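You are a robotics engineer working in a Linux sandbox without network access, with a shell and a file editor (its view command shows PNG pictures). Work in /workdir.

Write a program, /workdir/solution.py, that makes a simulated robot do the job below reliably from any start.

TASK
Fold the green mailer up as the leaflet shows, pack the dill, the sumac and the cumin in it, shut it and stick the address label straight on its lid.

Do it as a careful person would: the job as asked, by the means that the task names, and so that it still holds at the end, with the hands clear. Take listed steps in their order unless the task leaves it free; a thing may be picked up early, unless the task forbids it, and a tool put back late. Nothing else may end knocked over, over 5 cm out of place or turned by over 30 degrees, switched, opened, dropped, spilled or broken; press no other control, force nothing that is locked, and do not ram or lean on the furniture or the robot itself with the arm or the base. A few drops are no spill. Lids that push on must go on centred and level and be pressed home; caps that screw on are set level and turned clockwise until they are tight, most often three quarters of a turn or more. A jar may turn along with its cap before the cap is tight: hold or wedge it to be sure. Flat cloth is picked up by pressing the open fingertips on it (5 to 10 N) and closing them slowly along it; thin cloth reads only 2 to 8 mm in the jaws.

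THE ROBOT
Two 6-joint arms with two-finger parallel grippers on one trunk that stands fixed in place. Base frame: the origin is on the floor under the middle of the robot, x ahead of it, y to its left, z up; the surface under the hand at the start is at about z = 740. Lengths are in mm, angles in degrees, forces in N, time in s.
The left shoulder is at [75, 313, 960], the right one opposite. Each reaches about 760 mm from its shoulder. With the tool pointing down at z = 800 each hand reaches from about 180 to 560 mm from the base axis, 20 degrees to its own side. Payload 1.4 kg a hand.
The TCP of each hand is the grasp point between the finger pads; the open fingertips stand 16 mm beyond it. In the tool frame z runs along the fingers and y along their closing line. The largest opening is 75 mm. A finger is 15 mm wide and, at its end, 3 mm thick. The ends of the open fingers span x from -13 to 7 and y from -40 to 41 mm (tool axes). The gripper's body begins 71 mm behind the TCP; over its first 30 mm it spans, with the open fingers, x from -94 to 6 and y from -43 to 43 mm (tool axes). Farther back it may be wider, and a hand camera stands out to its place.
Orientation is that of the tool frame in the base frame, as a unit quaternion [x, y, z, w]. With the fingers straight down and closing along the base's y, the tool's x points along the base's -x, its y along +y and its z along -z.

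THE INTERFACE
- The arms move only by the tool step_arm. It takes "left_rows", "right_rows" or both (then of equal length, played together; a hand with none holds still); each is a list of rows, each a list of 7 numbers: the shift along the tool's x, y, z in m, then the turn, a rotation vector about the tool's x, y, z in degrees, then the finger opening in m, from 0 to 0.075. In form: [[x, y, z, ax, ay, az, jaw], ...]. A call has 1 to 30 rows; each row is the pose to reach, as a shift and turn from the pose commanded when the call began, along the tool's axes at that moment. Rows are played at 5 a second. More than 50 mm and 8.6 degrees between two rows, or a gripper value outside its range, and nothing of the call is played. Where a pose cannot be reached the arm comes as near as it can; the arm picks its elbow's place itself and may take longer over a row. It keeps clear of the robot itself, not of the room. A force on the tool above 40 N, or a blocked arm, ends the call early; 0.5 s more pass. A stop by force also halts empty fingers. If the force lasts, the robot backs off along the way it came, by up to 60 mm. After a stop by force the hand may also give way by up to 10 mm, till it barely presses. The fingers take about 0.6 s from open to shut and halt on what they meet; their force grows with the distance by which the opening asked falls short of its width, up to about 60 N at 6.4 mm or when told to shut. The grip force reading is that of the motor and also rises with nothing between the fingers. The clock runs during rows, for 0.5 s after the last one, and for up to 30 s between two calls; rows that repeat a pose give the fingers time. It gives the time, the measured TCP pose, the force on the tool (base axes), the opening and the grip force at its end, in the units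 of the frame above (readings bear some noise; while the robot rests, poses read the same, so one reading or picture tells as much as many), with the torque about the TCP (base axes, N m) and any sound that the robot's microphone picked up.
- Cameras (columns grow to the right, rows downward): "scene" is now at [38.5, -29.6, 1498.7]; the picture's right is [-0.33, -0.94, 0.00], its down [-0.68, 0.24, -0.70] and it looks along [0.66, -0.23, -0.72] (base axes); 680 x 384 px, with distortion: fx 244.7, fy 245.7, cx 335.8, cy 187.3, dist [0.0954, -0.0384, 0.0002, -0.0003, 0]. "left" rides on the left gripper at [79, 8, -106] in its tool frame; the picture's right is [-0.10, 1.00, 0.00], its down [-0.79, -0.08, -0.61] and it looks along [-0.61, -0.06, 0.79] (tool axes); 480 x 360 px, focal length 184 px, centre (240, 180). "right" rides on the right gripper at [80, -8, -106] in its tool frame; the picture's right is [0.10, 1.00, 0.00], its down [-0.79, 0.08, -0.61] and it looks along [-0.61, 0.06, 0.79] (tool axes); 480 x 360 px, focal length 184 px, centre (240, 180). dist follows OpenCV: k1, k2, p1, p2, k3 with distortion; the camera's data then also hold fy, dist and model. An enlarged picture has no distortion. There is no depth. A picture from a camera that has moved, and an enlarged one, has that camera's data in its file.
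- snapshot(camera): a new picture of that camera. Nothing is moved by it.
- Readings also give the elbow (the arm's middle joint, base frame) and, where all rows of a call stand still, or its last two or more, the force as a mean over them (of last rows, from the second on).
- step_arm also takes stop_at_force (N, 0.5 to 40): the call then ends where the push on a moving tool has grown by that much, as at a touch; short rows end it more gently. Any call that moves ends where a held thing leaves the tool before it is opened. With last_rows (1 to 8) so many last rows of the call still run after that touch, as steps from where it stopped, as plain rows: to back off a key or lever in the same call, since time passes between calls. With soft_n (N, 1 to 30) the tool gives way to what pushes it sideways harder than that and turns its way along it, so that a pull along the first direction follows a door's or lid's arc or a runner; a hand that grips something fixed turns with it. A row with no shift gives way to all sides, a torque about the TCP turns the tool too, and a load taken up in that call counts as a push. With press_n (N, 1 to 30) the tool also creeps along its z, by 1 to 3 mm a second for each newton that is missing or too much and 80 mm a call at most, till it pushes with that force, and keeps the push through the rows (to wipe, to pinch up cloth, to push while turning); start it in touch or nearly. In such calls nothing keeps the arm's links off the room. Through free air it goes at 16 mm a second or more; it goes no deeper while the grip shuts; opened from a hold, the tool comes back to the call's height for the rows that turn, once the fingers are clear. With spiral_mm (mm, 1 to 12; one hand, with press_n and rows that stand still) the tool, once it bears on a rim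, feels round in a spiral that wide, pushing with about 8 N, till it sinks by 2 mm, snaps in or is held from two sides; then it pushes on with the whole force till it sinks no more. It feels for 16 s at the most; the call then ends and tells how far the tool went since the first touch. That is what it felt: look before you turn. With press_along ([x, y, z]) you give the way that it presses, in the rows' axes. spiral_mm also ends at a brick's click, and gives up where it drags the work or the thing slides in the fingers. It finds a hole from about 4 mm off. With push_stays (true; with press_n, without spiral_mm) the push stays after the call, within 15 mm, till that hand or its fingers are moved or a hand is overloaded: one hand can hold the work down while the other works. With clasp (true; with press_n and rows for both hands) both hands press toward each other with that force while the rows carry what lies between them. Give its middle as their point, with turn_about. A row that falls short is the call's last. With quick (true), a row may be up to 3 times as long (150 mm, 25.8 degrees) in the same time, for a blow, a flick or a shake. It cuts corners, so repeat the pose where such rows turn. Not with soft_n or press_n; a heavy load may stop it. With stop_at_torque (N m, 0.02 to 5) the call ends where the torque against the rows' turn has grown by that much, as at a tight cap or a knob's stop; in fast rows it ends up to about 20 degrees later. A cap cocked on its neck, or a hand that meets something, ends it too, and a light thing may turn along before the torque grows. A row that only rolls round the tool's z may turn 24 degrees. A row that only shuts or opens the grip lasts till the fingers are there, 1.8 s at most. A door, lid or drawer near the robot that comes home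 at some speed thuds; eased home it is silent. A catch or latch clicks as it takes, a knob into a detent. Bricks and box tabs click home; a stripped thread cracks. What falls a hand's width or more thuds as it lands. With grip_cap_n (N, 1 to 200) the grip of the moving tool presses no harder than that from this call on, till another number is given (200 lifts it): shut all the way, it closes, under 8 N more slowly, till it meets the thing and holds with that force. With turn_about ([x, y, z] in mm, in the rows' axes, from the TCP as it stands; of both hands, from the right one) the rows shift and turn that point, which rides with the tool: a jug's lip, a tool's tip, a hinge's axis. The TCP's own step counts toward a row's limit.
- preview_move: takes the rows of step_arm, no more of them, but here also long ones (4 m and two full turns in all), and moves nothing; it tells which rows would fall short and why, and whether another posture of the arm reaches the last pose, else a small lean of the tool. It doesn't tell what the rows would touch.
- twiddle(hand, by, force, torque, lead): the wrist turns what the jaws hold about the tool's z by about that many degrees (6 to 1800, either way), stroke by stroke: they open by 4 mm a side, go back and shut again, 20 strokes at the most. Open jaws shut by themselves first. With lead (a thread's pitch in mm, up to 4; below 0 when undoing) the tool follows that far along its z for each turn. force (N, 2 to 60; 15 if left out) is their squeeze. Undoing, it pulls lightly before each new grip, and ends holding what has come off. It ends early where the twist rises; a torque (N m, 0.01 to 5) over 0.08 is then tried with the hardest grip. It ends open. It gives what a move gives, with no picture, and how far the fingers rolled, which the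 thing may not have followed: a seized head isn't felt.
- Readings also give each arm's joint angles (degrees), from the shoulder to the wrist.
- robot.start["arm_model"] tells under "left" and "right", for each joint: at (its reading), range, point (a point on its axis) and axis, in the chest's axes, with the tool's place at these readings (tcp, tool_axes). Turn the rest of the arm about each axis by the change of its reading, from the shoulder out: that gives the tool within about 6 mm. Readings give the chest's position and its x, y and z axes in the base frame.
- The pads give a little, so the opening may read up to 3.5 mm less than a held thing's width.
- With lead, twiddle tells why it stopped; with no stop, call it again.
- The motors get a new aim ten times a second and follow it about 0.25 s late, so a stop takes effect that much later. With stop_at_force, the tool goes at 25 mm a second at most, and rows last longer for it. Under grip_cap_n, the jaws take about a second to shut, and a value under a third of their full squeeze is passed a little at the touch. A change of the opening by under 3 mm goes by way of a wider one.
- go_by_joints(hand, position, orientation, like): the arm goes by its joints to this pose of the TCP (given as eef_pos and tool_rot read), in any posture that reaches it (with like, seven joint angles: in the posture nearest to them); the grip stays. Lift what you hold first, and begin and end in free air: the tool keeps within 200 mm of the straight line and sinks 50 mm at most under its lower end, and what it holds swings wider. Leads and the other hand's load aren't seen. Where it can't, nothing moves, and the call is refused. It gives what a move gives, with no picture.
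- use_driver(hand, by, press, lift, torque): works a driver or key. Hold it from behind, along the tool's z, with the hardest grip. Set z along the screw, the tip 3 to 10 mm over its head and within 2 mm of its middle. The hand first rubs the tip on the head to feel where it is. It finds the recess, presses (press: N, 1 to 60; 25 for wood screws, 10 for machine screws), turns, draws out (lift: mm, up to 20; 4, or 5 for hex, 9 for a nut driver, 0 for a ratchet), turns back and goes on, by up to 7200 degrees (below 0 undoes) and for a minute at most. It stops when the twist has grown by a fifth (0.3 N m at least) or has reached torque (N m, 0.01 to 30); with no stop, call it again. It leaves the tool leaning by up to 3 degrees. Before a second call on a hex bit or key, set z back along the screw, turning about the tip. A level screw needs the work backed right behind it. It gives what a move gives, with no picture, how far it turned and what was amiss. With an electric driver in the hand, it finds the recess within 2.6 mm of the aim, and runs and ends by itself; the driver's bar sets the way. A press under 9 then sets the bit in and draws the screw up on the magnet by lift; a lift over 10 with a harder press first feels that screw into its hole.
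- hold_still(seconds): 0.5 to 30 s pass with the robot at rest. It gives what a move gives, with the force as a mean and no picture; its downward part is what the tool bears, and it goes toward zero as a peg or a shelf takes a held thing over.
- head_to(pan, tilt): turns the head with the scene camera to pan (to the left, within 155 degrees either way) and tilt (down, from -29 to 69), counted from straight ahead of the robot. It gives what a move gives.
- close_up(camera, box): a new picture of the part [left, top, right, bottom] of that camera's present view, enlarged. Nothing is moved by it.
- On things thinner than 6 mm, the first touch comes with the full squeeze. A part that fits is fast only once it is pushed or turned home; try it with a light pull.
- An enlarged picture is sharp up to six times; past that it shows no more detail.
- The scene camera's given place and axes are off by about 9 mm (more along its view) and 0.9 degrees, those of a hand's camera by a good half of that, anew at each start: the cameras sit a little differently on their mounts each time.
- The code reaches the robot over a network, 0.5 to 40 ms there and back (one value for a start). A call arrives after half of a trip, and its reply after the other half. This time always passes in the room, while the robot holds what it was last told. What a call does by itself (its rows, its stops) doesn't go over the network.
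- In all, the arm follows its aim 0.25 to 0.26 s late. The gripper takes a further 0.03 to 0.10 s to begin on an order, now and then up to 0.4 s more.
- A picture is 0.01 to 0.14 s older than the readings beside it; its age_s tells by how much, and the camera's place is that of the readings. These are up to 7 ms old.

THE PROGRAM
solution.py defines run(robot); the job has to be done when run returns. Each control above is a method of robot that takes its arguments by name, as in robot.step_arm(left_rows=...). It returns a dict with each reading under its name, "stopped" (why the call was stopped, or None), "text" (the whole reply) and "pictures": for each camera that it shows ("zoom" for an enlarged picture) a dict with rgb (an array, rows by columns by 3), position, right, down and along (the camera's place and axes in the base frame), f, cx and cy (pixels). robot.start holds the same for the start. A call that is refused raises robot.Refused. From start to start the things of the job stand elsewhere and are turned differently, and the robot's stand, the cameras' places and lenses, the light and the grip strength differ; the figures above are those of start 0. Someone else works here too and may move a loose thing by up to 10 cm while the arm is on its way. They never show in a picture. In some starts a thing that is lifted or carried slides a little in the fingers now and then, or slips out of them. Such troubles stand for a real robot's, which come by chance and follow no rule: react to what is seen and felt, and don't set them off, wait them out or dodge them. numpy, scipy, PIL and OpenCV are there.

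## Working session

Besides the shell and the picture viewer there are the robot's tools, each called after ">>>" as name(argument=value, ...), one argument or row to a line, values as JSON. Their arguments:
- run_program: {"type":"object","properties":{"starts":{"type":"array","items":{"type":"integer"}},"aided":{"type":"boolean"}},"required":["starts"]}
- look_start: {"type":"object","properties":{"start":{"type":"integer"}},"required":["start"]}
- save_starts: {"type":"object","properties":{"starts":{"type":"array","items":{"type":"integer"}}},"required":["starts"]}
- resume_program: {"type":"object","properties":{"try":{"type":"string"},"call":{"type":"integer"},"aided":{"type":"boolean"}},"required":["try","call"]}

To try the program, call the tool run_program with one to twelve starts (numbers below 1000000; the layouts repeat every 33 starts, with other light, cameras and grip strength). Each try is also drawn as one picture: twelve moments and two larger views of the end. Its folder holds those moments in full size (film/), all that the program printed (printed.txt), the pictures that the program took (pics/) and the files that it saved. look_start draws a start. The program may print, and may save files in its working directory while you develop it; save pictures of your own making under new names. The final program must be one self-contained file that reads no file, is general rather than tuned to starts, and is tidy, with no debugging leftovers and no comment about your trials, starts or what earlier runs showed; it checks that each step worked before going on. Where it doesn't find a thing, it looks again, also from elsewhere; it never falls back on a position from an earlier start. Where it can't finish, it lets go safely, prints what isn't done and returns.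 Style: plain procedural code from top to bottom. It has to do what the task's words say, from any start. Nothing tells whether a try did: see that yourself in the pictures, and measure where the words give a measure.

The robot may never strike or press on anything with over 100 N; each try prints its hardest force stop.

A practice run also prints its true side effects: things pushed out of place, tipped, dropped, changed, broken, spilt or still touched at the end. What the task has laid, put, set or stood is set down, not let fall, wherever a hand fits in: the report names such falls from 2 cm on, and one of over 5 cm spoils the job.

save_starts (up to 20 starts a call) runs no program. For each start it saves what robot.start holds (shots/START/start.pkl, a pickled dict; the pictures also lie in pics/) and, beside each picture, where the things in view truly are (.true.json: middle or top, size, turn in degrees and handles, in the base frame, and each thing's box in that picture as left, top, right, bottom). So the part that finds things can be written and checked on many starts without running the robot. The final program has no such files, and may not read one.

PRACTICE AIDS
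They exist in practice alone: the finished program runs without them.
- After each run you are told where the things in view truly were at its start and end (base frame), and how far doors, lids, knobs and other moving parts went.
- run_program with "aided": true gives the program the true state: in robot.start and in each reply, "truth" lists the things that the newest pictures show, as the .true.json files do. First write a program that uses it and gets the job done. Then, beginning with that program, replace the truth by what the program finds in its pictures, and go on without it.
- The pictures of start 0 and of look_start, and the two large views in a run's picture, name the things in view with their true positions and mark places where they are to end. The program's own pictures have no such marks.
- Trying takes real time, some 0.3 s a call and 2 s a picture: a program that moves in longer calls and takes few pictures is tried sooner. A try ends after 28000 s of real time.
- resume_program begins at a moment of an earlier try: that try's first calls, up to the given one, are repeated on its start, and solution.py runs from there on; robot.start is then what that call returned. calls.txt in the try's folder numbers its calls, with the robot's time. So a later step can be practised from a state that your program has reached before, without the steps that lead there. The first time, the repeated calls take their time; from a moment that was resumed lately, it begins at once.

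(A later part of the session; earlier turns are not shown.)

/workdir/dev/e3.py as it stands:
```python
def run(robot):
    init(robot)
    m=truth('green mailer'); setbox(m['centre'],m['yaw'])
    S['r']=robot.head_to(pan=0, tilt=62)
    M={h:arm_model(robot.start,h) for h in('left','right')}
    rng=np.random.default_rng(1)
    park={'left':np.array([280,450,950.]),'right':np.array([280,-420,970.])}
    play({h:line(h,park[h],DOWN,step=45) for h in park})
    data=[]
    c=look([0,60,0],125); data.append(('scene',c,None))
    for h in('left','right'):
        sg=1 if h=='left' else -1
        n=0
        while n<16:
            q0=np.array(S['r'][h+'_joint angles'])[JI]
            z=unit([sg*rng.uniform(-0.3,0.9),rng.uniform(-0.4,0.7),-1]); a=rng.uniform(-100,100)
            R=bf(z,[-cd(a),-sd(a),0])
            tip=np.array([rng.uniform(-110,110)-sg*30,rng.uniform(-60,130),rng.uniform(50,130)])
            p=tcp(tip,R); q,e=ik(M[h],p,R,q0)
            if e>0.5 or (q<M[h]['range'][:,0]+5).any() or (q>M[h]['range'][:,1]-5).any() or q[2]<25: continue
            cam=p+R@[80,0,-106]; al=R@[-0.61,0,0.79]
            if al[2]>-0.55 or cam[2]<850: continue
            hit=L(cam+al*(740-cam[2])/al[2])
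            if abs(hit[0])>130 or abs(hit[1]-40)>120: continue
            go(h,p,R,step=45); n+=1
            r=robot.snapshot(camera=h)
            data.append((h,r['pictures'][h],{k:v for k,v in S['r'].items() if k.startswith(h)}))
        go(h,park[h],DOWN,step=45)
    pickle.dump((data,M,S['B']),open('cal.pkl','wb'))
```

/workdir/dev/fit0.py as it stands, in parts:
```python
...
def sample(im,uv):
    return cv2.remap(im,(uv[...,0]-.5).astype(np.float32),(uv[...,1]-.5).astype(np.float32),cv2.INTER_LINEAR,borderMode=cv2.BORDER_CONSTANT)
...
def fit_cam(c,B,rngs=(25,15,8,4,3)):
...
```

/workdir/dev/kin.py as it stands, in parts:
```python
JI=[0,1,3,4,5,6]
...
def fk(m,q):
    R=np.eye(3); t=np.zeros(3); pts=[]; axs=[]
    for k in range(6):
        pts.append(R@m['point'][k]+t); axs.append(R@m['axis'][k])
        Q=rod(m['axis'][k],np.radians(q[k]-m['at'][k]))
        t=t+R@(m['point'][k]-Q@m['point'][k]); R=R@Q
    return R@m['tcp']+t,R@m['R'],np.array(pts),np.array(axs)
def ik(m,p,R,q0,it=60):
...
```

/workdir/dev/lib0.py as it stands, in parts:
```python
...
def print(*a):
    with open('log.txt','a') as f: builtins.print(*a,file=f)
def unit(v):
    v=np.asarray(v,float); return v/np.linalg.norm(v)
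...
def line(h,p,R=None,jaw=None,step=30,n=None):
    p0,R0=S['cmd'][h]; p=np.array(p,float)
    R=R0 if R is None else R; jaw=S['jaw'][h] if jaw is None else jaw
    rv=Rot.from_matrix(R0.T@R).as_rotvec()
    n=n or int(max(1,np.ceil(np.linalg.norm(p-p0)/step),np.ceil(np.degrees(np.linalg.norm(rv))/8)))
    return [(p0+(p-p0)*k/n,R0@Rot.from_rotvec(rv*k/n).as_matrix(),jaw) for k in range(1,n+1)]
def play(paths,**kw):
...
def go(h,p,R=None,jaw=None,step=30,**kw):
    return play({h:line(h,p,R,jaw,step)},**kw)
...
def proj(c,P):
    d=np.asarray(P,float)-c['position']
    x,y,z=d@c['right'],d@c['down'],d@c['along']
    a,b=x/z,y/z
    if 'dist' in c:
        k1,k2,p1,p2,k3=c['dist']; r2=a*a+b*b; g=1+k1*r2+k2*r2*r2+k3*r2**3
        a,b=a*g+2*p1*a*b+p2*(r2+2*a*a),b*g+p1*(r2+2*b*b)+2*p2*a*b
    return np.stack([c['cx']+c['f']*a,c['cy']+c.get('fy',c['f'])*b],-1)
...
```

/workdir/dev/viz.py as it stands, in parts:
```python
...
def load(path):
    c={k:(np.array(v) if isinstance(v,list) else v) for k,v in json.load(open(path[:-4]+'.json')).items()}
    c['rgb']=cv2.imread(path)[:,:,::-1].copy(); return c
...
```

```bash
cd /workdir/dev; cat > a2.py <<'EOF'
from viz import *
import sys
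exec(open('kin.py').read()); exec(open('fit0.py').read())
data,M,B=pickle.load(open(sys.argv[1],'rb'))
obs={'left':[],'right':[]}
c0=fit_cam(data[0][1],B)
for h,c,r in data[1:int(sys.argv[2])]:
    d,x,res,ok,mm,o=fit_cam(c,B)
    q=np.array(r[h+'_joint angles'])[JI]
    p=np.array(r[h+'_eef_pos']); R=Rot.from_quat(r[h+'_tool_rot']).as_matrix()
    Rc=np.column_stack([c['right'],c['down'],c['along']]); Rd=np.column_stack([d['right'],d['down'],d['along']])
    P,Q,pts,axs=fk(M[h],q)
    obs[h].append((q,Q.T@(c['position']-P),Q.T@Rc,d['position'],Rd,np.array(r[h+'_wrist_force']),np.array(r[h+'_torque'])))
def tau(m,q):
    P,Q,pts,axs=fk(m,q)
    coms=[(1,(pts[1]+pts[2])/2,1.47),(2,(pts[2]+pts[3])/2,0.98),(3,(pts[3]+pts[4])/2,0.47),(4,pts[5],0.4),(5,P+Q@[-38,0,-95],0.7)]
    return np.array([sum(np.cross(c-pts[j],[0,0,-9.81e-3*w])@axs[j] for k,c,w in coms if k>=j) for j in range(6)])
for h in obs:
    O=obs[h]
    if not O: continue
    print(h,'cam in tool',np.mean([o[1] for o in O],0),np.std([o[1] for o in O],0))
    T=np.array([tau(M[h],o[0]) for o in O])
    tc=np.mean([o[1] for o in O],0); Rc=Rot.from_matrix([o[2] for o in O]).mean().as_matrix()
    def res(x,mode):
        out=[]
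        for o,t in zip(O,T):
            dq=x[:6]+(x[6:12]*t if mode>0 else 0)+(x[18:24]*np.tanh(t/0.05) if mode>1 else 0)
            P,Q,_,_=fk(M[h],o[0]+dq)
            pc=P+Q@(tc+x[12:15]); RR=Q@Rot.from_rotvec(np.radians(x[15:18])).as_matrix()@Rc
            out.append(np.r_[o[3]-pc-np.r_[x[24:26],0],3*np.degrees(Rot.from_matrix(o[4]@RR.T).as_rotvec())])
        return np.array(out)
    pri=np.r_[[.1]*6,[.2]*6,[.15]*3,[1]*3,[.3]*6,[1]*2]
    for mode in(0,1,2):
        x=least_squares(lambda x:np.r_[res(x,mode).ravel(),x*pri],np.zeros(26)).x
        r=res(x,mode); np.set_printoptions(precision=2)
        print(mode,'rms',r.std(0)/[1,1,1,3,3,3],'\n  off',x[:6],'comp',x[6:12],'cam',x[12:18],'bl',x[18:24],x[24:])
    # per-picture joint residual
    for o,t in zip(O,T):
        Q=o[4]@Rc.T@Rot.from_rotvec(np.radians(x[15:18])).as_matrix().T; P=o[3]-np.r_[x[24:26],0]-Q@(tc+x[12:15])
        q,e=ik(M[h],P,Q,o[0]); 
        if len(sys.argv)>3: print(o[0].round(0),q-o[0],t)
EOF
python3 a2.py ../runs/008_start19/cal.pkl 40 v;  python3 a2.py ../runs/008_start27/cal.pkl 40
```

```text
left cam in tool [  79.2    7.6 -106.6] [0.4 0.8 0.4]
0 rms [1.55 2.34 2.08 0.56 0.36 0.3 ] 
  off [-0.95  2.46 -2.83  5.26  0.81 -2.31] comp [ 0.  0.  0.  0. -0. -0.] cam [-2.82  2.8   6.96 -0.33 -0.49 -0.12] bl [ 0.  0. -0.  0. -0.  0.] [ 5.42 -2.72]
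1 rms [1.53 2.26 2.   0.58 0.36 0.3 ] 
  off [-0.93  2.12 -3.3   5.28  0.94 -2.29] comp [ 0.    0.03  0.09  0.3  -0.8  -0.24] cam [-3.08  2.88  7.28 -0.27 -0.55 -0.13] bl [ 0.  0. -0.  0. -0.  0.] [ 5.41 -2.69]
2 rms [1.47 2.24 2.03 0.56 0.35 0.29] 
  off [-0.93  1.92 -2.68  5.11  0.87 -2.29] comp [-0.    0.03  0.02 -0.05 -0.51  0.11] cam [-3.12  2.96  7.33 -0.31 -0.61 -0.13] bl [ 0.    0.21 -0.3   0.38 -0.09  0.04] [ 5.42 -2.75]
[29. 38. 86. 50. 68. 97.] [-0.62  2.53 -3.26  5.41  1.06 -2.1 ] [ 0.   10.29  5.    0.24  0.27 -0.  ]
[16. 41. 99. 47. 55. 82.] [-0.7   2.22 -3.44  5.17  0.95 -1.22] [ 0.    9.63  4.03 -0.08  0.39  0.  ]
[20. 34. 99. 48. 60.  3.] [-0.63  2.38 -2.99  5.52  0.61 -1.91] [ 0.    9.27  4.48  0.04  0.32 -0.02]
[ 23.  31. 124.  -3.  64.  99.] [-1.06  2.04 -2.56  5.44  0.45 -2.65] [ 0.    8.39  4.03  0.81  0.28 -0.02]
[27. 61. 50. 66. 59.  6.] [-0.71  2.86 -4.36  6.5   0.74 -1.85] [ 0.   12.62  5.18  0.12  0.33 -0.02]
[ 34.  21. 126.   1.  87.  78.] [-1.1   2.35 -2.11  4.64  0.3  -2.67] [ 0.    7.67  4.65  0.92  0.06 -0.02]
[ 35.  28. 115.  -4.  73. 108.] [-1.33  2.02 -2.03  5.01  0.43 -2.98] [ 0.    9.08  5.02  1.09  0.17 -0.02]
[ 39.  60.  49.  60.  88. -54.] [-1.03  2.49 -3.61  5.99  0.88 -2.32] [ 0.   12.83  5.45  0.38 -0.01  0.01]
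[ 54.  31. 100.  31. 103. -43.] [-1.14  2.09 -3.18  4.5   0.74 -2.78] [ 0.    9.44  5.05  0.54 -0.16  0.01]
[ 56.  65.  43.  69. 102. -16.] [-1.28  2.93 -1.83  5.81  1.13 -2.43] [ 0.   12.93  5.21  0.13 -0.14  0.01]
[42. 40. 79. 52. 97. 52.] [-0.85  2.63 -2.63  5.09  0.72 -2.48] [ 0.   10.7   5.22  0.31 -0.04 -0.  ]
[ 38.  40.  92.  40.  60. 102.] [-1.14  2.87 -3.57  6.39  1.12 -3.05] [ 0.   10.32  4.79  0.31  0.35 -0.  ]
[46. 68. 38. 74. 98. 25.] [-1.04  3.19 -4.14  6.01  0.65 -2.11] [ 0.   13.04  5.14  0.05 -0.07  0.01]
[44. 40. 72. 71. 93. 52.] [-0.75  2.9  -3.25  5.17  1.03 -2.21] [ 0.   10.5   5.02 -0.02  0.    0.  ]
[50. 54. 64. 62. 97. 30.] [-1.19  2.77 -3.42  5.69  0.74 -2.14] [ 0.   11.89  5.05  0.09 -0.06  0.  ]
[ 23.  31. 104.  40.  66.  68.] [-0.76  2.42 -2.88  5.24  0.74 -1.93] [ 0.    8.94  4.54  0.2   0.29 -0.01]
right cam in tool [  80.16   -7.9  -105.32] [0.48 0.72 0.27]
0 rms [0.94 0.92 0.55 0.18 0.2  0.19] 
  off [ 0.13  0.25  0.02  0.55  0.21 -1.71] comp [ 0. -0.  0. -0. -0.  0.] cam [-4.59  5.86  1.84  0.46 -0.33 -0.29] bl [-0. -0. -0. -0.  0.  0.] [ 2.6  -0.55]
1 rms [0.77 0.95 0.4  0.16 0.15 0.19] 
  off [ 0.12  0.52 -1.5   0.52  0.14 -1.71] comp [-0.   -0.03  0.3   0.32  0.85  0.33] cam [-4.5   5.78  2.08  0.48 -0.22 -0.28] bl [ 0. -0. -0. -0.  0.  0.] [ 2.41 -0.59]
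2 rms [0.74 0.97 0.4  0.15 0.12 0.19] 
  off [ 0.13  0.55 -1.16  0.5   0.18 -1.71] comp [ 0.   -0.04  0.26 -0.1   0.33 -0.03] cam [-4.5   5.84  1.98  0.45 -0.26 -0.29] bl [ 0.    0.06 -0.13  0.19  0.09  0.05] [ 2.46 -0.59]
[ 41.  50.  71.  52.  82. -53.] [ 0.14  0.41 -0.36  1.11  0.35 -1.8 ] [ 0.   11.69  5.14  0.27  0.06  0.  ]
[ 14.  23. 115.  32.  65.  32.] [ 0.22  0.35 -0.19  0.73  0.13 -1.82] [ 0.    7.85  4.54  0.33  0.28 -0.02]
[42. 44. 74. 57. 89. 34.] [ 0.2   0.16  0.25  0.44  0.23 -1.82] [ 0.   11.07  5.1   0.18  0.03 -0.  ]
[ 30.  40.  88.  55.  99. 100.] [ 0.19  0.48 -0.51  0.78  0.07 -1.64] [ 0.   10.15  4.68  0.02 -0.06  0.  ]
[ 31.  27. 113.  18.  62.  91.] [-0.23  0.22  0.05  0.9   0.3  -2.  ] [ 0.    8.64  4.73  0.65  0.31 -0.02]
[ 24.  42.  86.  43.  96. -31.] [ 0.36  0.2  -0.06  0.93 -0.14 -1.3 ] [ 0.   10.59  4.94  0.29 -0.09  0.01]
[ 33.  56.  51.  68.  83. -13.] [ 0.22 -0.04  0.49  0.42  0.29 -1.75] [ 0.   12.34  5.27  0.18  0.07 -0.  ]
[35. 52. 61. 68. 98. 25.] [-0.05  0.21  0.1   0.35  0.08 -1.74] [ 0.   11.73  5.05  0.02 -0.06  0.01]
[ 43. -11. 149.  15. 108. -53.] [-0.06  0.58  0.    0.23 -0.08 -1.92] [ 0.    3.37  4.95  0.76 -0.2   0.02]
[22. 52. 70. 64. 70. 15.] [ 0.24  0.21 -0.34  0.46  0.38 -1.8 ] [ 0.   11.44  4.7  -0.12  0.22 -0.01]
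[ 24.  46.  84.  70.  82. -29.] [-0.04  0.52 -0.7   0.66  0.08 -1.56] [ 0.   10.17  4.09 -0.48  0.06 -0.01]
[ 54.  35.  99.  49. 102. -20.] [ 0.03  0.33  0.1   0.31  0.34 -1.92] [ 0.    9.23  4.39 -0.03 -0.15  0.01]
[20. 46. 79. 58. 58. 78.] [ 0.33  0.26 -0.16  0.81  0.52 -1.89] [ 0.   10.86  4.8   0.02  0.37 -0.  ]
[34. 31. 98. 47. 74. 19.] [ 0.03  0.36 -0.15  0.79  0.46 -1.77] [ 0.    9.16  4.77  0.15  0.18 -0.01]
[ 44.  41.  76.  66.  87. -47.] [ 0.01  0.16  0.23  0.24  0.34 -1.51] [ 0.   10.51  4.95 -0.02  0.01 -0.  ]
[ 14.  51.  66.  65.  78. -19.] [ 0.09  0.23 -0.25  0.61  0.16 -1.74] [ 0.   11.56  4.95 -0.01  0.12 -0.01]
left cam in tool [  79.5    7.1 -106.5] [0.6 0.6 0.6]
0 rms [1.37 1.37 3.08 0.25 0.89 0.17] 
  off [-1.02  0.76 -0.38  1.45 -2.09  3.95] comp [ 0.  0. -0. -0.  0.  0.] cam [-2.17  1.08  6.46  0.1  -0.74 -0.1 ] bl [ 0. -0.  0.  0. -0.  0.] [2.62 1.32]
1 rms [1.3  1.29 3.01 0.28 0.86 0.17] 
  off [-1.08  0.43 -2.99  1.54 -1.96  3.93] comp [-0.    0.02  0.53  0.68 -0.14  2.85] cam [-2.21  0.82  7.09  0.13 -0.64 -0.08] bl [-0. -0.  0. -0. -0. -0.] [2.28 1.15]
2 rms [1.28 1.31 3.01 0.28 0.85 0.18] 
  off [-1.09  0.35 -2.73  1.57 -1.85  3.91] comp [ 0.    0.02  0.54  0.33 -0.69  0.09] cam [-2.09  0.71  7.    0.16 -0.55 -0.08] bl [-0.    0.04 -0.3   0.21  0.18  0.2 ] [2.24 1.07]
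right cam in tool [  79.8    -7.05 -105.22] [0.87 0.7  0.48]
0 rms [2.87 3.35 4.59 0.87 1.19 0.36] 
  off [-0.38  2.18 -1.72  2.85 -0.52  0.22] comp [ 0. -0.  0. -0.  0. -0.] cam [-2.03 -2.8  -2.22  0.68  0.07  0.14] bl [-0. -0. -0.  0. -0. -0.] [ 2.52 -2.82]
1 rms [2.83 2.97 3.84 0.67 1.   0.41] 
  off [-0.36 -0.2  -4.33  2.26 -0.49  0.26] comp [-0.    0.18  0.62  0.71  2.05 -0.5 ] cam [-1.33 -1.93 -3.29  0.52  0.31  0.1 ] bl [-0.  0.  0.  0.  0.  0.] [ 3.54 -2.48]
2 rms [2.61 3.04 4.04 0.63 0.92 0.38] 
  off [-0.34 -0.18 -3.34  2.18 -0.64  0.29] comp [ 0.    0.19  0.49  0.05  4.64 -0.31] cam [-1.01 -2.12 -3.73  0.63  0.46  0.11] bl [-0.   -0.02 -0.37  0.53 -0.36 -0.05] [ 3.67 -2.51]
```

```bash
cd /workdir/dev; python3 - <<'EOF'
s=open('e3.py').read()
s=s.replace("""            go(h,p,R,step=45); n+=1
""","""            a=line(h,p,R,step=40)
            qq=q0; bad=False
            for pp,RR,_ in a:
                qq,e=ik(M[h],pp,RR,qq)
                if e>1 or qq[2]<20: bad=True
            if bad: continue
            play({h:a+[a[-1]]*4}); n+=1
""").replace("n<16","n<20").replace("rng.uniform(50,130)","rng.uniform(60,130)")
open('e3.py','w').write(s)
EOF
cat lib0.py kin.py e3.py > ../solution.py
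```

```text
(no output)
```

>>> run_program(
  starts=[19,27],
  aided=true,
)

```text
start 19: the program ran to its end; ended at 145 s after 86 calls; force stops 0; side effects: none; picture: runs/009_start19/film.png
truly, at the start (base frame, mm): green mailer middle [365.0, -44.0, 741.0], turned -89.0 degrees; dill middle [336.0, 478.0, 759.0], turned -147.0 degrees; green mailer inside top [369.0, -44.0, 743.0], turned -89.0 degrees; sumac middle [382.0, 406.0, 759.0], turned -147.0 degrees; cumin middle [429.0, 335.0, 759.0], turned -147.0 degrees; address label middle [399.0, -329.0, 815.0], turned -109.0 degrees; green mailer front wall middle [293.0, -44.0, 741.0], turned to 0.0 degrees (shut 90.0, open 0.0); green mailer left front ear middle [293.0, 65.0, 741.0], turned to -0.0 degrees (shut 90.0, open 0.0); green mailer left outer wall middle [364.0, 76.0, 741.0], turned to -0.0 degrees (shut 90.0, open 0.0); green mailer right front ear middle [295.0, -154.0, 741.0], turned to -0.0 degrees (shut 90.0, open 0.0); green mailer left wall top middle [364.0, 106.0, 741.0], turned to -0.0 degrees (shut 90.0, open 0.0); green mailer back wall middle [439.0, -43.0, 741.0], turned to -0.0 degrees (shut 90.0, open 0.0); green mailer left inner wall middle [364.0, 135.0, 741.0], turned to -0.0 degrees (shut 90.0, open 0.0); green mailer left back ear middle [436.0, 67.0, 741.0], turned to 0.0 degrees (shut 90.0, open 0.0); green mailer right outer wall middle [367.0, -164.0, 741.0], turned to -0.0 degrees (shut 90.0, open 0.0); green mailer right wall top middle [367.0, -194.0, 741.0], turned to -0.0 degrees (shut 90.0, open 0.0)
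truly, at the end (base frame, mm): green mailer middle [365.0, -44.0, 741.0], turned -89.0 degrees; dill middle [336.0, 478.0, 759.0], turned -147.0 degrees; green mailer inside top [369.0, -44.0, 743.0], turned -89.0 degrees; sumac middle [382.0, 406.0, 759.0], turned -147.0 degrees; cumin middle [429.0, 335.0, 759.0], turned -147.0 degrees; address label middle [399.0, -329.0, 815.0], turned -109.0 degrees; white parcel board middle [382.0, 406.0, 744.0], turned -147.0 degrees; label feeder middle [445.0, -345.0, 777.0], turned -109.0 degrees; green mailer right inner wall middle [367.0, -223.0, 741.0], turned to 0.0 degrees (shut 90.0, open 0.0); green mailer right wall top middle [367.0, -194.0, 741.0], turned to -0.0 degrees (shut 90.0, open 0.0); green mailer right front ear middle [295.0, -154.0, 741.0], turned to -0.0 degrees (shut 90.0, open 0.0); green mailer right outer wall middle [367.0, -164.0, 741.0], turned to -0.0 degrees (shut 90.0, open 0.0); green mailer left inner wall middle [364.0, 135.0, 741.0], turned to -0.0 degrees (shut 90.0, open 0.0); green mailer right back ear middle [438.0, -153.0, 741.0], turned to 0.0 degrees (shut 90.0, open 0.0); green mailer left wall top middle [364.0, 106.0, 741.0], turned to -0.0 degrees (shut 90.0, open 0.0); green mailer right lid wing middle [511.0, -143.0, 741.0], turned to 0.0 degrees (shut 90.0, open 0.0)
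truly, parts that move: green mailer front wall turns from 90 (shut) to 0 (open) degrees: 0 at the start, 0 to 0 on the way, 0 at the end; green mailer left front ear turns from 90 (shut) to 0 (open) degrees: -0 at the start, -0 to -0 on the way, -0 at the end; green mailer left outer wall turns from 90 (shut) to 0 (open) degrees: -0 at the start, -0 to -0 on the way, -0 at the end; green mailer right front ear turns from 90 (shut) to 0 (open) degrees: -0 at the start, -0 to -0 on the way, -0 at the end; green mailer left wall top turns from 90 (shut) to 0 (open) degrees: -0 at the start, -0 to -0 on the way, -0 at the end; green mailer back wall turns from 90 (shut) to 0 (open) degrees: -0 at the start, -0 to -0 on the way, -0 at the end; green mailer left inner wall turns from 90 (shut) to 0 (open) degrees: -0 at the start, -0 to -0 on the way, -0 at the end; green mailer left back ear turns from 90 (shut) to 0 (open) degrees: 0 at the start, 0 to 0 on the way, 0 at the end

start 27: the program ran to its end; ended at 138 s after 86 calls; force stops 0; side effects: none; picture: runs/009_start27/film.png
truly, at the start (base frame, mm): green mailer middle [412.0, 40.0, 741.0], turned -95.0 degrees; dill middle [583.0, 469.0, 759.0], turned 109.0 degrees; green mailer inside top [416.0, 40.0, 743.0], turned -95.0 degrees; sumac middle [503.0, 441.0, 759.0], turned 109.0 degrees; cumin middle [422.0, 414.0, 759.0], turned 109.0 degrees; address label middle [474.0, -328.0, 815.0], turned -94.0 degrees; label feeder middle [521.0, -331.0, 777.0], turned -94.0 degrees; green mailer right inner wall middle [397.0, -138.0, 741.0], turned to 0.0 degrees (shut 90.0, open 0.0); green mailer right wall top middle [399.0, -109.0, 741.0], turned to -0.0 degrees (shut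 90.0, open 0.0); white parcel board middle [503.0, 441.0, 744.0], turned 109.0 degrees; green mailer right outer wall middle [402.0, -79.0, 741.0], turned to -0.0 degrees (shut 90.0, open 0.0); green mailer right front ear middle [332.0, -63.0, 741.0], turned to -0.0 degrees (shut 90.0, open 0.0); green mailer right back ear middle [474.0, -75.0, 741.0], turned to 0.0 degrees (shut 90.0, open 0.0)
truly, at the end (base frame, mm): green mailer middle [412.0, 40.0, 741.0], turned -95.0 degrees; dill middle [583.0, 469.0, 759.0], turned 109.0 degrees; green mailer inside top [416.0, 40.0, 743.0], turned -95.0 degrees; sumac middle [503.0, 441.0, 759.0], turned 109.0 degrees; cumin middle [422.0, 414.0, 759.0], turned 109.0 degrees; address label middle [474.0, -328.0, 815.0], turned -94.0 degrees; white parcel board middle [503.0, 441.0, 744.0], turned 109.0 degrees; label feeder middle [521.0, -331.0, 777.0], turned -94.0 degrees; green mailer left inner wall middle [428.0, 219.0, 741.0], turned to -0.0 degrees (shut 90.0, open 0.0); green mailer left wall top middle [426.0, 190.0, 741.0], turned to -0.0 degrees (shut 90.0, open 0.0); green mailer left front ear middle [351.0, 156.0, 741.0], turned to -0.0 degrees (shut 90.0, open 0.0); green mailer right inner wall middle [397.0, -138.0, 741.0], turned to 0.0 degrees (shut 90.0, open 0.0); green mailer left outer wall middle [423.0, 160.0, 741.0], turned to -0.0 degrees (shut 90.0, open 0.0); green mailer right wall top middle [399.0, -109.0, 741.0], turned to -0.0 degrees (shut 90.0, open 0.0); green mailer right front ear middle [332.0, -63.0, 741.0], turned to -0.0 degrees (shut 90.0, open 0.0); green mailer right outer wall middle [402.0, -79.0, 741.0], turned to -0.0 degrees (shut 90.0, open 0.0)
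truly, parts that move: green mailer right inner wall turns from 90 (shut) to 0 (open) degrees: 0 at the start, 0 to 0 on the way, 0 at the end; green mailer right wall top turns from 90 (shut) to 0 (open) degrees: -0 at the start, -0 to -0 on the way, -0 at the end; green mailer right outer wall turns from 90 (shut) to 0 (open) degrees: -0 at the start, -0 to -0 on the way, -0 at the end; green mailer right front ear turns from 90 (shut) to 0 (open) degrees: -0 at the start, -0 to -0 on the way, -0 at the end; green mailer right back ear turns from 90 (shut) to 0 (open) degrees: 0 at the start, 0 to 0 on the way, 0 at the end; green mailer left inner wall turns from 90 (shut) to 0 (open) degrees: -0 at the start, -0 to -0 on the way, -0 at the end; green mailer left wall top turns from 90 (shut) to 0 (open) degrees: -0 at the start, -0 to -0 on the way, -0 at the end; green mailer left front ear turns from 90 (shut) to 0 (open) degrees: -0 at the start, -0 to -0 on the way, -0 at the end
```

```bash
cd /workdir/dev; python3 a2.py ../runs/009_start19/cal.pkl 50 | grep -A1 rms;  python3 a2.py ../runs/009_start27/cal.pkl 50 | grep -A1 rms
```

```text
0 rms [1.22 1.5  1.32 0.2  0.22 0.23] 
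  off [-1.07  1.8  -1.46  4.73  0.78 -2.34] comp [-0.  0. -0. -0.  0.  0.] cam [-2.1   0.89  7.04 -0.16 -0.49 -0.03] bl [-0. -0.  0. -0. -0.  0.] [ 7.49 -3.78]
1 rms [1.03 1.36 1.22 0.25 0.2  0.22] 
  off [-1.06  2.02 -3.55  4.65  0.86 -2.32] comp [-0.   -0.02  0.4   0.54 -0.49  2.23] cam [-2.37  1.08  7.5  -0.13 -0.48 -0.04] bl [ 0. -0. -0.  0.  0.  0.] [ 7.16 -3.77]
2 rms [1.   1.34 1.22 0.23 0.22 0.21] 
  off [-1.08  1.88 -3.24  4.69  0.8  -2.33] comp [ 0.   -0.03  0.4   0.41  0.58  0.06] cam [-2.45  1.07  7.7  -0.12 -0.56 -0.04] bl [ 0.    0.21 -0.36  0.11 -0.32  0.32] [ 7.09 -3.88]
--
0 rms [0.87 0.85 0.69 0.15 0.18 0.19] 
  off [ 0.14  0.28  0.02  0.54  0.17 -1.65] comp [0. 0. 0. 0. 0. 0.] cam [-4.63  5.43  1.79  0.54 -0.4  -0.27] bl [-0.  0.  0.  0.  0.  0.] [ 2.72 -0.78]
1 rms [0.7  0.89 0.59 0.16 0.14 0.19] 
  off [ 0.12  0.45 -1.55  0.57  0.16 -1.64] comp [ 0.   -0.02  0.31  0.3   0.25  0.89] cam [-4.64  5.47  2.14  0.51 -0.35 -0.27] bl [-0. -0.  0.  0.  0.  0.] [ 2.58 -0.79]
2 rms [0.64 0.89 0.56 0.16 0.1  0.19] 
  off [ 0.12  0.45 -1.05  0.55  0.2  -1.64] comp [-0.   -0.02  0.24 -0.18 -0.18 -0.02] cam [-4.65  5.54  2.04  0.48 -0.38 -0.27] bl [ 0.    0.05 -0.12  0.21  0.07  0.11] [ 2.67 -0.75]
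0 rms [0.74 1.01 0.83 0.14 0.21 0.16] 
  off [-1.09  0.59  0.06  1.11 -2.03  4.15] comp [-0.  0.  0.  0. -0.  0.] cam [-0.81  0.26  7.03 -0.22 -0.6  -0.06] bl [-0. -0. -0.  0.  0. -0.] [3.09 2.01]
1 rms [0.5  0.92 0.77 0.15 0.18 0.15] 
  off [-1.12  0.42 -2.96  1.07 -2.04  4.16] comp [-0.    0.01  0.62  0.25  0.14  1.53] cam [-1.18  0.45  7.38 -0.25 -0.57 -0.07] bl [ 0.  0. -0. -0.  0.  0.] [2.88 1.66]
2 rms [0.51 0.9  0.75 0.15 0.18 0.14] 
  off [-1.13  0.41 -2.66  1.1  -2.1   4.16] comp [-0.    0.    0.61  0.24  0.86 -0.04] cam [-1.17  0.45  7.48 -0.26 -0.58 -0.07] bl [ 0.    0.05 -0.3   0.01 -0.19  0.22] [2.84 1.65]
--
0 rms [1.73 1.67 2.06 0.34 0.61 0.13] 
  off [-0.47  1.29 -1.37  2.82 -0.33  0.32] comp [-0. -0.  0. -0. -0.  0.] cam [-2.42 -0.8   1.52  0.55  0.18  0.05] bl [0. 0. 0. 0. 0. 0.] [ 3.75 -1.84]
1 rms [1.67 1.4  2.02 0.32 0.57 0.13] 
  off [-0.57  0.48 -4.77  2.75 -0.35  0.3 ] comp [0.   0.05 0.72 0.43 0.45 5.47] cam [-2.46 -0.47  2.61  0.52  0.3   0.03] bl [-0.  0. -0. -0.  0.  0.] [ 3.71 -1.3 ]
2 rms [1.62 1.36 2.03 0.32 0.56 0.15] 
  off [-0.56  0.3  -3.8   2.82 -0.32  0.37] comp [-0.    0.06  0.6   0.2  -0.51  0.1 ] cam [-2.58 -0.4   2.91  0.45  0.26  0.03] bl [ 0.    0.03 -0.42  0.18  0.23  0.73] [ 3.79 -1.35]
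```

```bash
cd /workdir/dev; cat > a3.py <<'EOF'
from viz import *
import sys,os
exec(open('kin.py').read()); exec(open('fit0.py').read())
def tau(m,q):
    P,Q,pts,axs=fk(m,q)
    coms=[(1,(pts[1]+pts[2])/2,1.47),(2,(pts[2]+pts[3])/2,0.98),(3,(pts[3]+pts[4])/2,0.47),(4,pts[5],0.4),(5,P+Q@[-38,0,-95],0.7)]
    return np.array([sum(np.cross(c-pts[j],[0,0,-9.81e-3*w])@axs[j] for k,c,w in coms if k>=j) for j in range(6)])
np.set_printoptions(precision=2)
for f in sys.argv[1:]:
  data,M,B=pickle.load(open(f,'rb'))
  obs={'left':[],'right':[]}
  for h,c,r in data[1:]:
    d,x,res,ok,mm,o=fit_cam(c,B)
    q=np.array(r[h+'_joint angles'])[JI]
    p=np.array(r[h+'_eef_pos']); R=Rot.from_quat(r[h+'_tool_rot']).as_matrix()
    Rc=np.column_stack([c['right'],c['down'],c['along']]); Rd=np.column_stack([d['right'],d['down'],d['along']])
    P,Q,pts,axs=fk(M[h],q)
    obs[h].append((q,Q.T@(c['position']-P),Q.T@Rc,d['position'],Rd,o,c))
  for h in obs:
    O=obs[h]; T=np.array([tau(M[h],o[0]) for o in O]); qs=np.array([o[0] for o in O])
    tc=np.mean([o[1] for o in O],0); Rc=Rot.from_matrix([o[2] for o in O]).mean().as_matrix()
    # refine q from the camera reading
    for i,o in enumerate(O):
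        c=o[6]; Q=np.column_stack([c['right'],c['down'],c['along']])@Rc.T; qs[i],e=ik(M[h],c['position']-Q@tc,Q,o[0])
    dirs=np.zeros_like(qs)
    for i in range(1,len(O)):
        P0,Q0,_,_=fk(M[h],qs[i-1]); P1,Q1,_,_=fk(M[h],qs[i]); qq,e=ik(M[h],P1+.1*(P0-P1),Q1@Rot.from_rotvec(.1*Rot.from_matrix(Q1.T@Q0).as_rotvec()).as_matrix(),qs[i]); dirs[i]=np.tanh((qs[i]-qq)/0.3)
    qm=qs.mean(0)
    def res(x,on):
        out=[]
        for o,q,t,di in zip(O,qs,T,dirs):
            dq=x[:6]+x[6:12]*(t-T.mean(0))*on[0]+x[18:24]*di*on[1]+x[30:36]*(q-qm)/50*on[2]+on[3]*x[36:42]*((q-qm)/50)**2+on[4]*x[42:48]*np.tanh(t/0.05)
            P,Q,_,_=fk(M[h],q+dq)
            G=Rot.from_rotvec(np.radians(x[27:30])*on[5]).as_matrix()
            pc=G@(P+Q@(tc+x[12:15])-B[0])+B[0]; RR=G@Q@Rot.from_rotvec(np.radians(x[15:18])).as_matrix()@Rc
            out.append(np.r_[o[3]-pc-x[24:27]*[1,1,on[5]],3*np.degrees(Rot.from_matrix(o[4]@RR.T).as_rotvec())])
        return np.array(out)
    pri=np.r_[[.1]*6,[.5]*6,[.1]*3,[.5]*3,[.3]*6,[.1]*3,[.3]*3,[.3]*18]
    print(f,h)
    for name,on,sl in(('none',[0,0,0,0,0,0],slice(0,6)),('dir',[0,1,0,0,0,0],slice(18,24)),('scale',[0,0,1,0,0,0],slice(30,36)),('base',[0,0,0,0,0,1],slice(24,30)),('scale2',[0,0,1,1,0,0],slice(30,42)),('comp+scale',[1,0,1,0,0,0],np.r_[6:12,30:36]),('all',[1,1,1,0,1,0],np.r_[6:12,18:24,30:36,42:48])):
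        x=least_squares(lambda x:np.r_[res(x,on).ravel(),x*pri],np.zeros(48),max_nfev=6).x
        r=res(x,on); print('  ',name,r.std(0)/[1,1,1,3,3,3],x[sl],x[12:15])
EOF
time python3 a3.py ../runs/009_start19/cal.pkl ../runs/009_start27/cal.pkl
```

```text
../runs/009_start19/cal.pkl left
   none [1.12 1.16 1.08 0.18 0.2  0.23] [-0.68  1.14 -0.04  4.07  0.87 -1.96] [-1.9   0.68  6.19]
   dir [1.07 0.96 0.98 0.18 0.13 0.22] [-0.1  -0.17 -0.19 -0.17 -0.03 -0.14] [-2.25  0.75  6.35]
   scale [0.85 1.01 1.07 0.2  0.18 0.23] [-0.47 -0.63 -0.65 -0.44  0.31 -0.13] [-2.13  0.95  4.38]
   base [0.88 0.97 0.6  0.12 0.16 0.14] [ 8.81 -7.81 -2.61  0.63 -0.94 -1.26] [-2.31  1.34  6.45]
   scale2 [0.82 0.91 0.98 0.21 0.16 0.2 ] [-0.29 -1.02 -1.05 -0.73  0.16 -0.13 -0.41 -0.77  0.86 -0.72 -0.31 -0.07] [-2.33  0.96  4.81]
   comp+scale [0.64 0.96 1.06 0.18 0.18 0.24] [ 0.   -0.03  0.49  0.53 -0.34 -0.14 -0.54  0.11  0.12  0.34  0.09 -0.07] [-2.34  0.99  5.3 ]
   all [0.63 0.79 0.99 0.16 0.16 0.24] [-0.    0.05  0.39  0.54 -0.42  0.01 -0.08 -0.12 -0.07 -0.07 -0.   -0.11 -0.52 -0.11  0.31  0.51 -0.2   0.    0.    0.16 -0.09  0.08 -0.13  0.07] [-2.63  0.96  5.78]
../runs/009_start19/cal.pkl right
   none [0.73 0.69 0.66 0.15 0.19 0.17] [ 0.38  0.13  0.08  0.68  0.16 -1.24] [-4.17  4.92  2.62]
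   dir [0.69 0.54 0.5  0.15 0.16 0.15] [-0.08 -0.12 -0.04 -0.01 -0.   -0.1 ] [-3.97  5.02  1.92]
   scale [0.66 0.58 0.56 0.14 0.15 0.17] [-0.29 -0.6  -0.57 -0.52 -0.14 -0.08] [-3.96  5.16  1.3 ]
   base [0.71 0.64 0.57 0.13 0.16 0.12] [ 2.65  0.85 -0.84 -0.42 -0.29  0.78] [-4.04  4.83  2.54]
   scale2 [0.6  0.6  0.5  0.13 0.14 0.16] [-0.22 -0.78 -0.74 -0.74 -0.16 -0.07  0.14 -0.46  0.29 -0.43 -0.25 -0.03] [-4.    5.11  1.55]
   comp+scale [0.56 0.58 0.51 0.14 0.15 0.16] [-0.    0.02  0.11  0.46  0.37  0.03 -0.23 -0.55 -0.44 -0.14  0.04 -0.08] [-3.98  5.15  1.73]
   all [0.52 0.51 0.41 0.14 0.09 0.15] [ 0.   -0.02  0.14 -0.23  0.06 -0.01 -0.07 -0.1  -0.04 -0.04 -0.01 -0.08 -0.   -0.22 -0.36 -0.34  0.04 -0.05 -0.    0.    0.05  0.19  0.02  0.05] [-3.93  5.21  1.78]
../runs/009_start27/cal.pkl left
   none [0.6  0.74 0.81 0.12 0.24 0.15] [-0.77  0.44  0.47  0.76 -1.94  4.35] [-0.98 -0.18  6.44]
   dir [0.58 0.66 0.8  0.09 0.19 0.16] [-0.04 -0.1  -0.07 -0.12 -0.05 -0.03] [-1.02 -0.19  6.35]
   scale [0.47 0.72 0.75 0.14 0.18 0.14] [ 0.1  -0.51 -0.7  -0.6   0.02 -0.21] [-0.79  0.    5.82]
   base [0.41 0.64 0.47 0.11 0.15 0.13] [ 0.57  1.32 -2.04  0.68 -0.19 -0.98] [-1.45  0.28  6.75]
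   scale2 [0.45 0.67 0.72 0.13 0.13 0.13] [ 0.09 -0.67 -0.83 -0.89 -0.   -0.18  0.06 -0.54  0.65 -1.05 -0.21 -0.08] [-0.94 -0.07  5.99]
   comp+scale [0.38 0.69 0.71 0.12 0.15 0.14] [-0.    0.02  0.53 -0.04  0.37  0.27  0.01 -0.24 -0.22 -0.36  0.18 -0.15] [-1.09  0.05  6.33]
   all [0.45 0.58 0.56 0.11 0.1  0.14] [-0.   -0.04  0.61 -0.28  0.12  0.   -0.06 -0.09 -0.01 -0.06 -0.1  -0.    0.15  0.23 -0.09 -0.35  0.06 -0.13 -0.    0.03  0.05  0.09 -0.08  0.33] [-1.3  -0.    6.97]
../runs/009_start27/cal.pkl right
   none [1.71 1.55 2.05 0.32 0.59 0.13] [-0.11  1.09 -1.3   2.84 -0.3   0.58] [-1.82 -1.18  2.61]
   dir [1.39 1.42 2.   0.3  0.6  0.18] [-0.16  0.05  0.05  0.07 -0.11 -0.14] [-1.41 -1.4   2.14]
   scale [1.62 1.26 2.04 0.31 0.55 0.21] [-0.58  0.21 -0.17 -0.21  0.   -0.11] [-1.56 -1.02  1.49]
   base [1.71 1.5  1.99 0.32 0.58 0.1 ] [ 1.21 -0.55 -2.17 -0.53 -0.15  1.05] [-1.94 -1.31  2.8 ]
   scale2 [1.32 1.07 1.53 0.25 0.4  0.22] [-0.61 -0.62 -1.02 -0.41  0.34 -0.07 -0.52  0.61  1.08 -0.27 -0.76 -0.01] [-1.84 -1.2   0.06]
   comp+scale [1.42 1.01 1.48 0.26 0.41 0.23] [-0.   -0.87  1.72  0.73  0.57 -0.03 -0.7   5.14  0.62  1.06  0.38 -0.05] [-1.55 -0.84  1.58]
   all [1.27 0.93 1.4  0.25 0.41 0.21] [ 0.   -0.91  1.74  1.18  0.17 -0.   -0.11 -0.1  -0.08  0.13 -0.08 -0.03 -0.48  5.54  0.72  1.12  0.5  -0.07 -0.    0.13 -0.16 -0.09  0.16 -0.13] [-1.41 -0.87  1.76]
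real	1m22.926s
user	1m25.915s
sys	0m0.157s
```

```bash
cd /workdir/dev; python3 - <<'EOF'
from viz import *
ims=[]
for f in ['009_start19','009_start27']:
    data,M,B=pickle.load(open(f'../runs/{f}/cal.pkl','rb'))
    for h in('left','right'):
        st=np.array([c['rgb'] for k,c,r in data if k==h]).astype(float)
        im=np.percentile(st,75,axis=0).astype(np.uint8)[140:270,130:350,::-1]
        im=cv2.resize(im,None,fx=3,fy=3,interpolation=cv2.INTER_CUBIC)
        k,c,r=[d for d in data if d[0]==h][0]
        p=np.array(r[h+'_eef_pos']); R=Rot.from_quat(r[h+'_tool_rot']).as_matrix()
        print(h,R.T@(c['position']-p),[ (R.T@c[k]).round(3).tolist() for k in('right','down','along')],r[h+'_opening'])
        for y in(-38.5,38.5):
            for x,z in((5,16),(-7,16),(5,0),(5,-30)):
                u,v=(proj(c,p+R@[x,y,z])-[130,140])*3; cv2.circle(im,(int(u),int(v)),2,(0,0,255),-1)
        ims.append(im)
cv2.imwrite('/tmp/m.png',np.vstack([np.hstack(ims[:2]),np.hstack(ims[2:])]))
EOF
```

```text
left [  79.1    7.2 -106.8] [[-0.098, 0.995, 0.002], [-0.788, -0.077, -0.611], [-0.608, -0.062, 0.791]] 75.0
right [  79.3   -8.7 -105.6] [[0.097, 0.995, 0.0], [-0.786, 0.077, -0.613], [-0.61, 0.059, 0.79]] 75.2
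left [  79.4    7.2 -106.6] [[-0.098, 0.995, 0.0], [-0.787, -0.077, -0.612], [-0.609, -0.06, 0.791]] 75.1
right [  79.6   -8.8 -105.1] [[0.098, 0.995, 0.002], [-0.788, 0.079, -0.611], [-0.608, 0.058, 0.792]] 75.1
```

View /tmp/m.png

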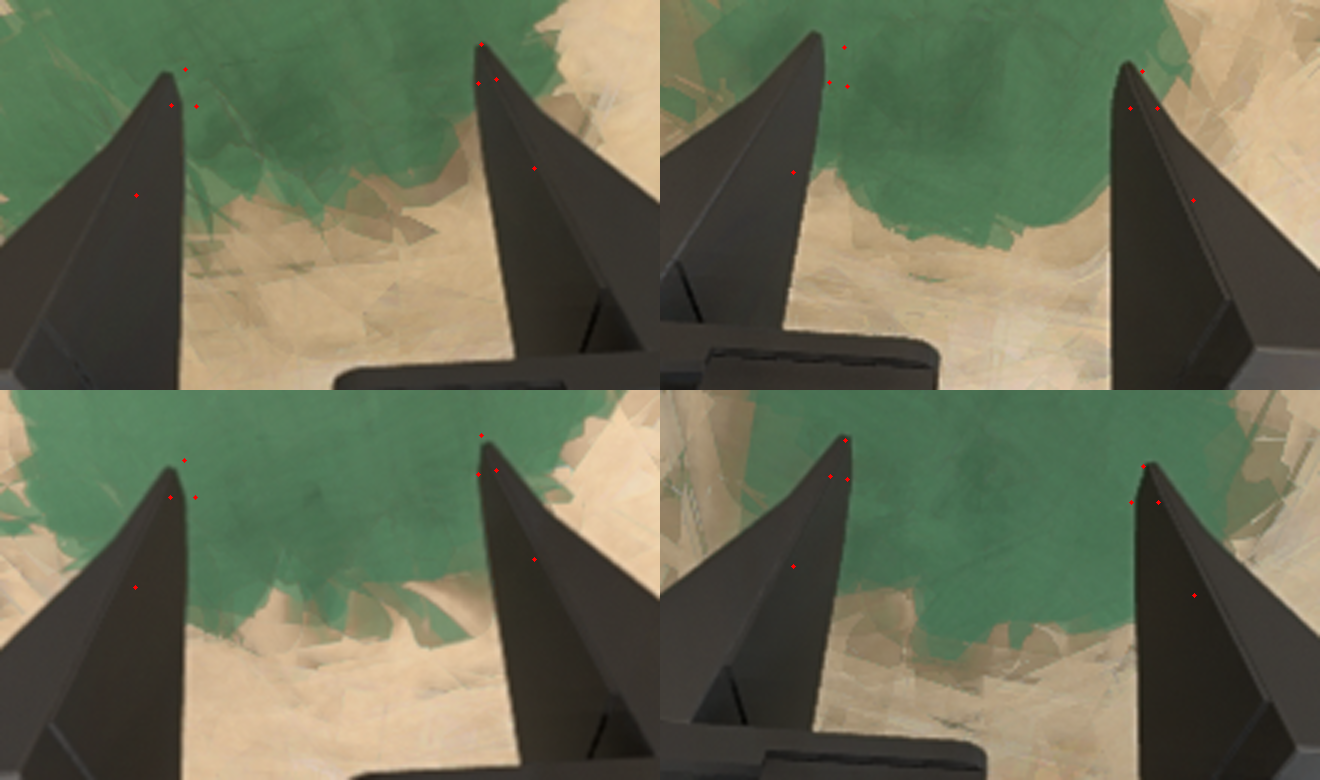

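```bash
cd /workdir/dev; cat > cal.py <<'EOF'
def rv(x): return Rot.from_rotvec(np.radians(x)).as_matrix()
def rvec(R): return np.degrees(Rot.from_matrix(R).as_rotvec())
def axes(c): return np.column_stack([c['right'],c['down'],c['along']])
def tau(P,Q,pts,axs):
    com=np.array([(pts[2]+pts[3])/2,(pts[3]+pts[4])/2,pts[5],P+Q@[-38,0,-95]]); w=np.array([.98,.47,.4,.7])*9.81e-3
    out=np.zeros(6)
    for j in(2,3,4):
        d=w[j-2:]@(com[j-2:]-pts[j]); out[j]=-d[1]*axs[j][0]+d[0]*axs[j][1]
    return out
def true_fk(m,x,q):
    t=tau(*fk(m,q))
    P,Q,_,_=fk(m,q+x[:6]+np.r_[0,0,x[18:21],0]*(t-[0,0,4.8,0.3,0,0]))
    G=rv(x[9:12]); o=m['point'][0]
    return o+G@(P-o)+x[6:9],G@Q
def apexes(pics,tc,Rc):
    im=np.percentile(np.array([c['rgb'][...,1] for c in pics],np.float32),75,axis=0).astype(np.float32)
    c=dict(pics[0],position=tc,right=Rc[:,0],down=Rc[:,1],along=Rc[:,2]); out=[]
    for y in(-38.5,38.5):
        a=proj(c,[5,y,16]); d=unit(a-proj(c,[0,y,0])); e=np.array([-d[1],d[0]])
        s,t=np.meshgrid(np.arange(-30,22,.25),np.arange(-24,24,.25),indexing='ij')
        p=sample(im,a+s[...,None]*d+t[...,None]*e)
        m=p<(np.percentile(p[:40],15)+np.percentile(p[-60:],30))/2
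        n,lab=cv2.connectedComponents(m.astype(np.uint8)); m=lab==np.bincount(lab[:8][m[:8]]).argmax()
        i=np.nonzero(m.sum(1)>=8)[0].max(); out.append(a+s[i,0]*d+t[0][m[i-4]].mean()*e)
    return np.array(out)
def calibrate(m,shots,B,tip=(5,38.5,16),wt=3,verbose=False):
    O=[]
    for c,q in shots:
        d,x,res,ok,mm,o=fit_cam(c,B); P,Q,_,_=fk(m,q)
        O.append((q,Q.T@(c['position']-P),Q.T@axes(c),d['position'],axes(d)))
    tc=np.mean([o[1] for o in O],0); Rc=Rot.from_matrix([o[2] for o in O]).mean().as_matrix()
    qs=[ik(m,c['position']-axes(c)@Rc.T@tc,axes(c)@Rc.T,q)[0] for c,q in shots]
    ap=apexes([c for c,q in shots],tc,Rc); T=np.array([[tip[0],-tip[1],tip[2]],tip])
    def res(x):
        out=[]; t=tc+x[12:15]; R=rv(x[15:18])@Rc
        for o,q in zip(O,qs):
            P,Q=true_fk(m,x,q); Q2=o[4]@R.T
            out.append(np.r_[o[3]-Q2@t-P,4*rvec(Q2@Q.T)])
        c=dict(shots[0][0],position=t,right=R[:,0],down=R[:,1],along=R[:,2])
        return np.array(out),(proj(c,T)-ap).ravel()
    pri=0.7/np.r_[[3]*6,[10,10,3],[1]*3,[4]*3,[.5]*3,[.4]*3]; x0=np.zeros(21); x0[18]=0.4
    def f(x):
        a,b=res(x); return np.r_[a.ravel(),wt*b,(x-x0)*pri]
    x=least_squares(f,x0,loss='soft_l1',max_nfev=12).x
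    a,b=res(x); t=tc+x[12:15]; R=rv(x[15:18])@Rc
    if verbose:
        rays=np.c_[(ap-[240,180])/shots[0][0]['f'],[1,1]]@R.T
        k=np.linalg.lstsq(np.array([[rays[0,0],-rays[1,0]],[rays[0,2],-rays[1,2]],[rays[0,1],-rays[1,1]]]),[0,0,-77],rcond=None)[0]
        print('res',np.median(np.abs(a),0)*1.5,np.abs(a).max(0),'px',b,'\n x',x,'\n tips',t+k[:,None]*rays)
    return x,t,R
EOF
cat > a4.py <<'EOF'
from viz import *
for f in('kin','fit0','cal'): exec(open(f+'.py').read())
np.set_printoptions(precision=2)
for st in(19,27):
  data,M,B=pickle.load(open(f'../runs/009_start{st}/cal.pkl','rb'))
  for h in('left','right'):
    shots=[(c,np.array(r[h+'_joint angles'])[JI]) for k,c,r in data if k==h]
    calibrate(M[h],shots,B,wt=0,verbose=True)
EOF
time python3 a4.py
```

```text
res [1.01 1.89 1.06 0.92 0.67 0.79] [3.28 3.2  3.06 2.78 1.29 1.4 ] px [ 0.67 -1.61 -1.74 -0.58] 
 x [-0.61  2.02 -2.11  4.77  0.46 -2.51  6.11 -2.88 -0.37  0.75 -0.05  0.4  -1.94  1.33  4.18 -0.03 -0.44 -0.34  0.08  0.44 -1.  ] 
 tips [[  5.77 -37.99  12.54]
 [  6.31  39.01  12.87]]
res [0.38 0.48 0.49 0.49 0.64 0.46] [1.9  1.24 1.25 0.78 0.91 1.04] px [2.08 0.7  1.33 0.79] 
 x [ 0.27  0.66  0.05  0.75 -0.35 -0.83  5.71 -1.75 -0.17 -0.13 -0.75  0.08 -4.04  3.95  2.84  0.49 -0.38 -0.85  0.19  0.29  0.5 ] 
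 tips [[  5.69 -39.83  15.52]
 [  5.81  37.17  15.59]]
res [0.33 0.6  0.43 0.47 0.51 0.56] [0.73 1.53 0.99 0.76 1.13 1.1 ] px [ 0.24 -0.7  -1.41 -0.89] 
 x [-0.67  0.61  0.2   0.94 -2.4   4.43  4.24  4.71  0.04  0.5  -0.37  0.07 -1.36  0.3   6.8  -0.1  -0.43 -0.21  0.23  0.28  0.3 ] 
 tips [[  5.71 -38.01  13.93]
 [  5.53  38.99  13.81]]
res [0.65 0.88 0.7  0.46 0.44 0.6 ] [12.72  6.11 12.64  5.72 10.    0.84] px [0.84 1.71 0.56 1.17] 
 x [-0.16  0.91 -0.66  2.69 -0.55  0.62  8.84 -2.81 -1.52 -0.05 -0.55 -0.02 -2.02 -1.04  2.12  0.41  0.21  0.06  0.41  0.36  0.33] 
 tips [[  6.18 -39.13  16.39]
 [  5.87  37.87  16.2 ]]
real	0m21.698s
user	0m17.875s
sys	0m0.213s
```

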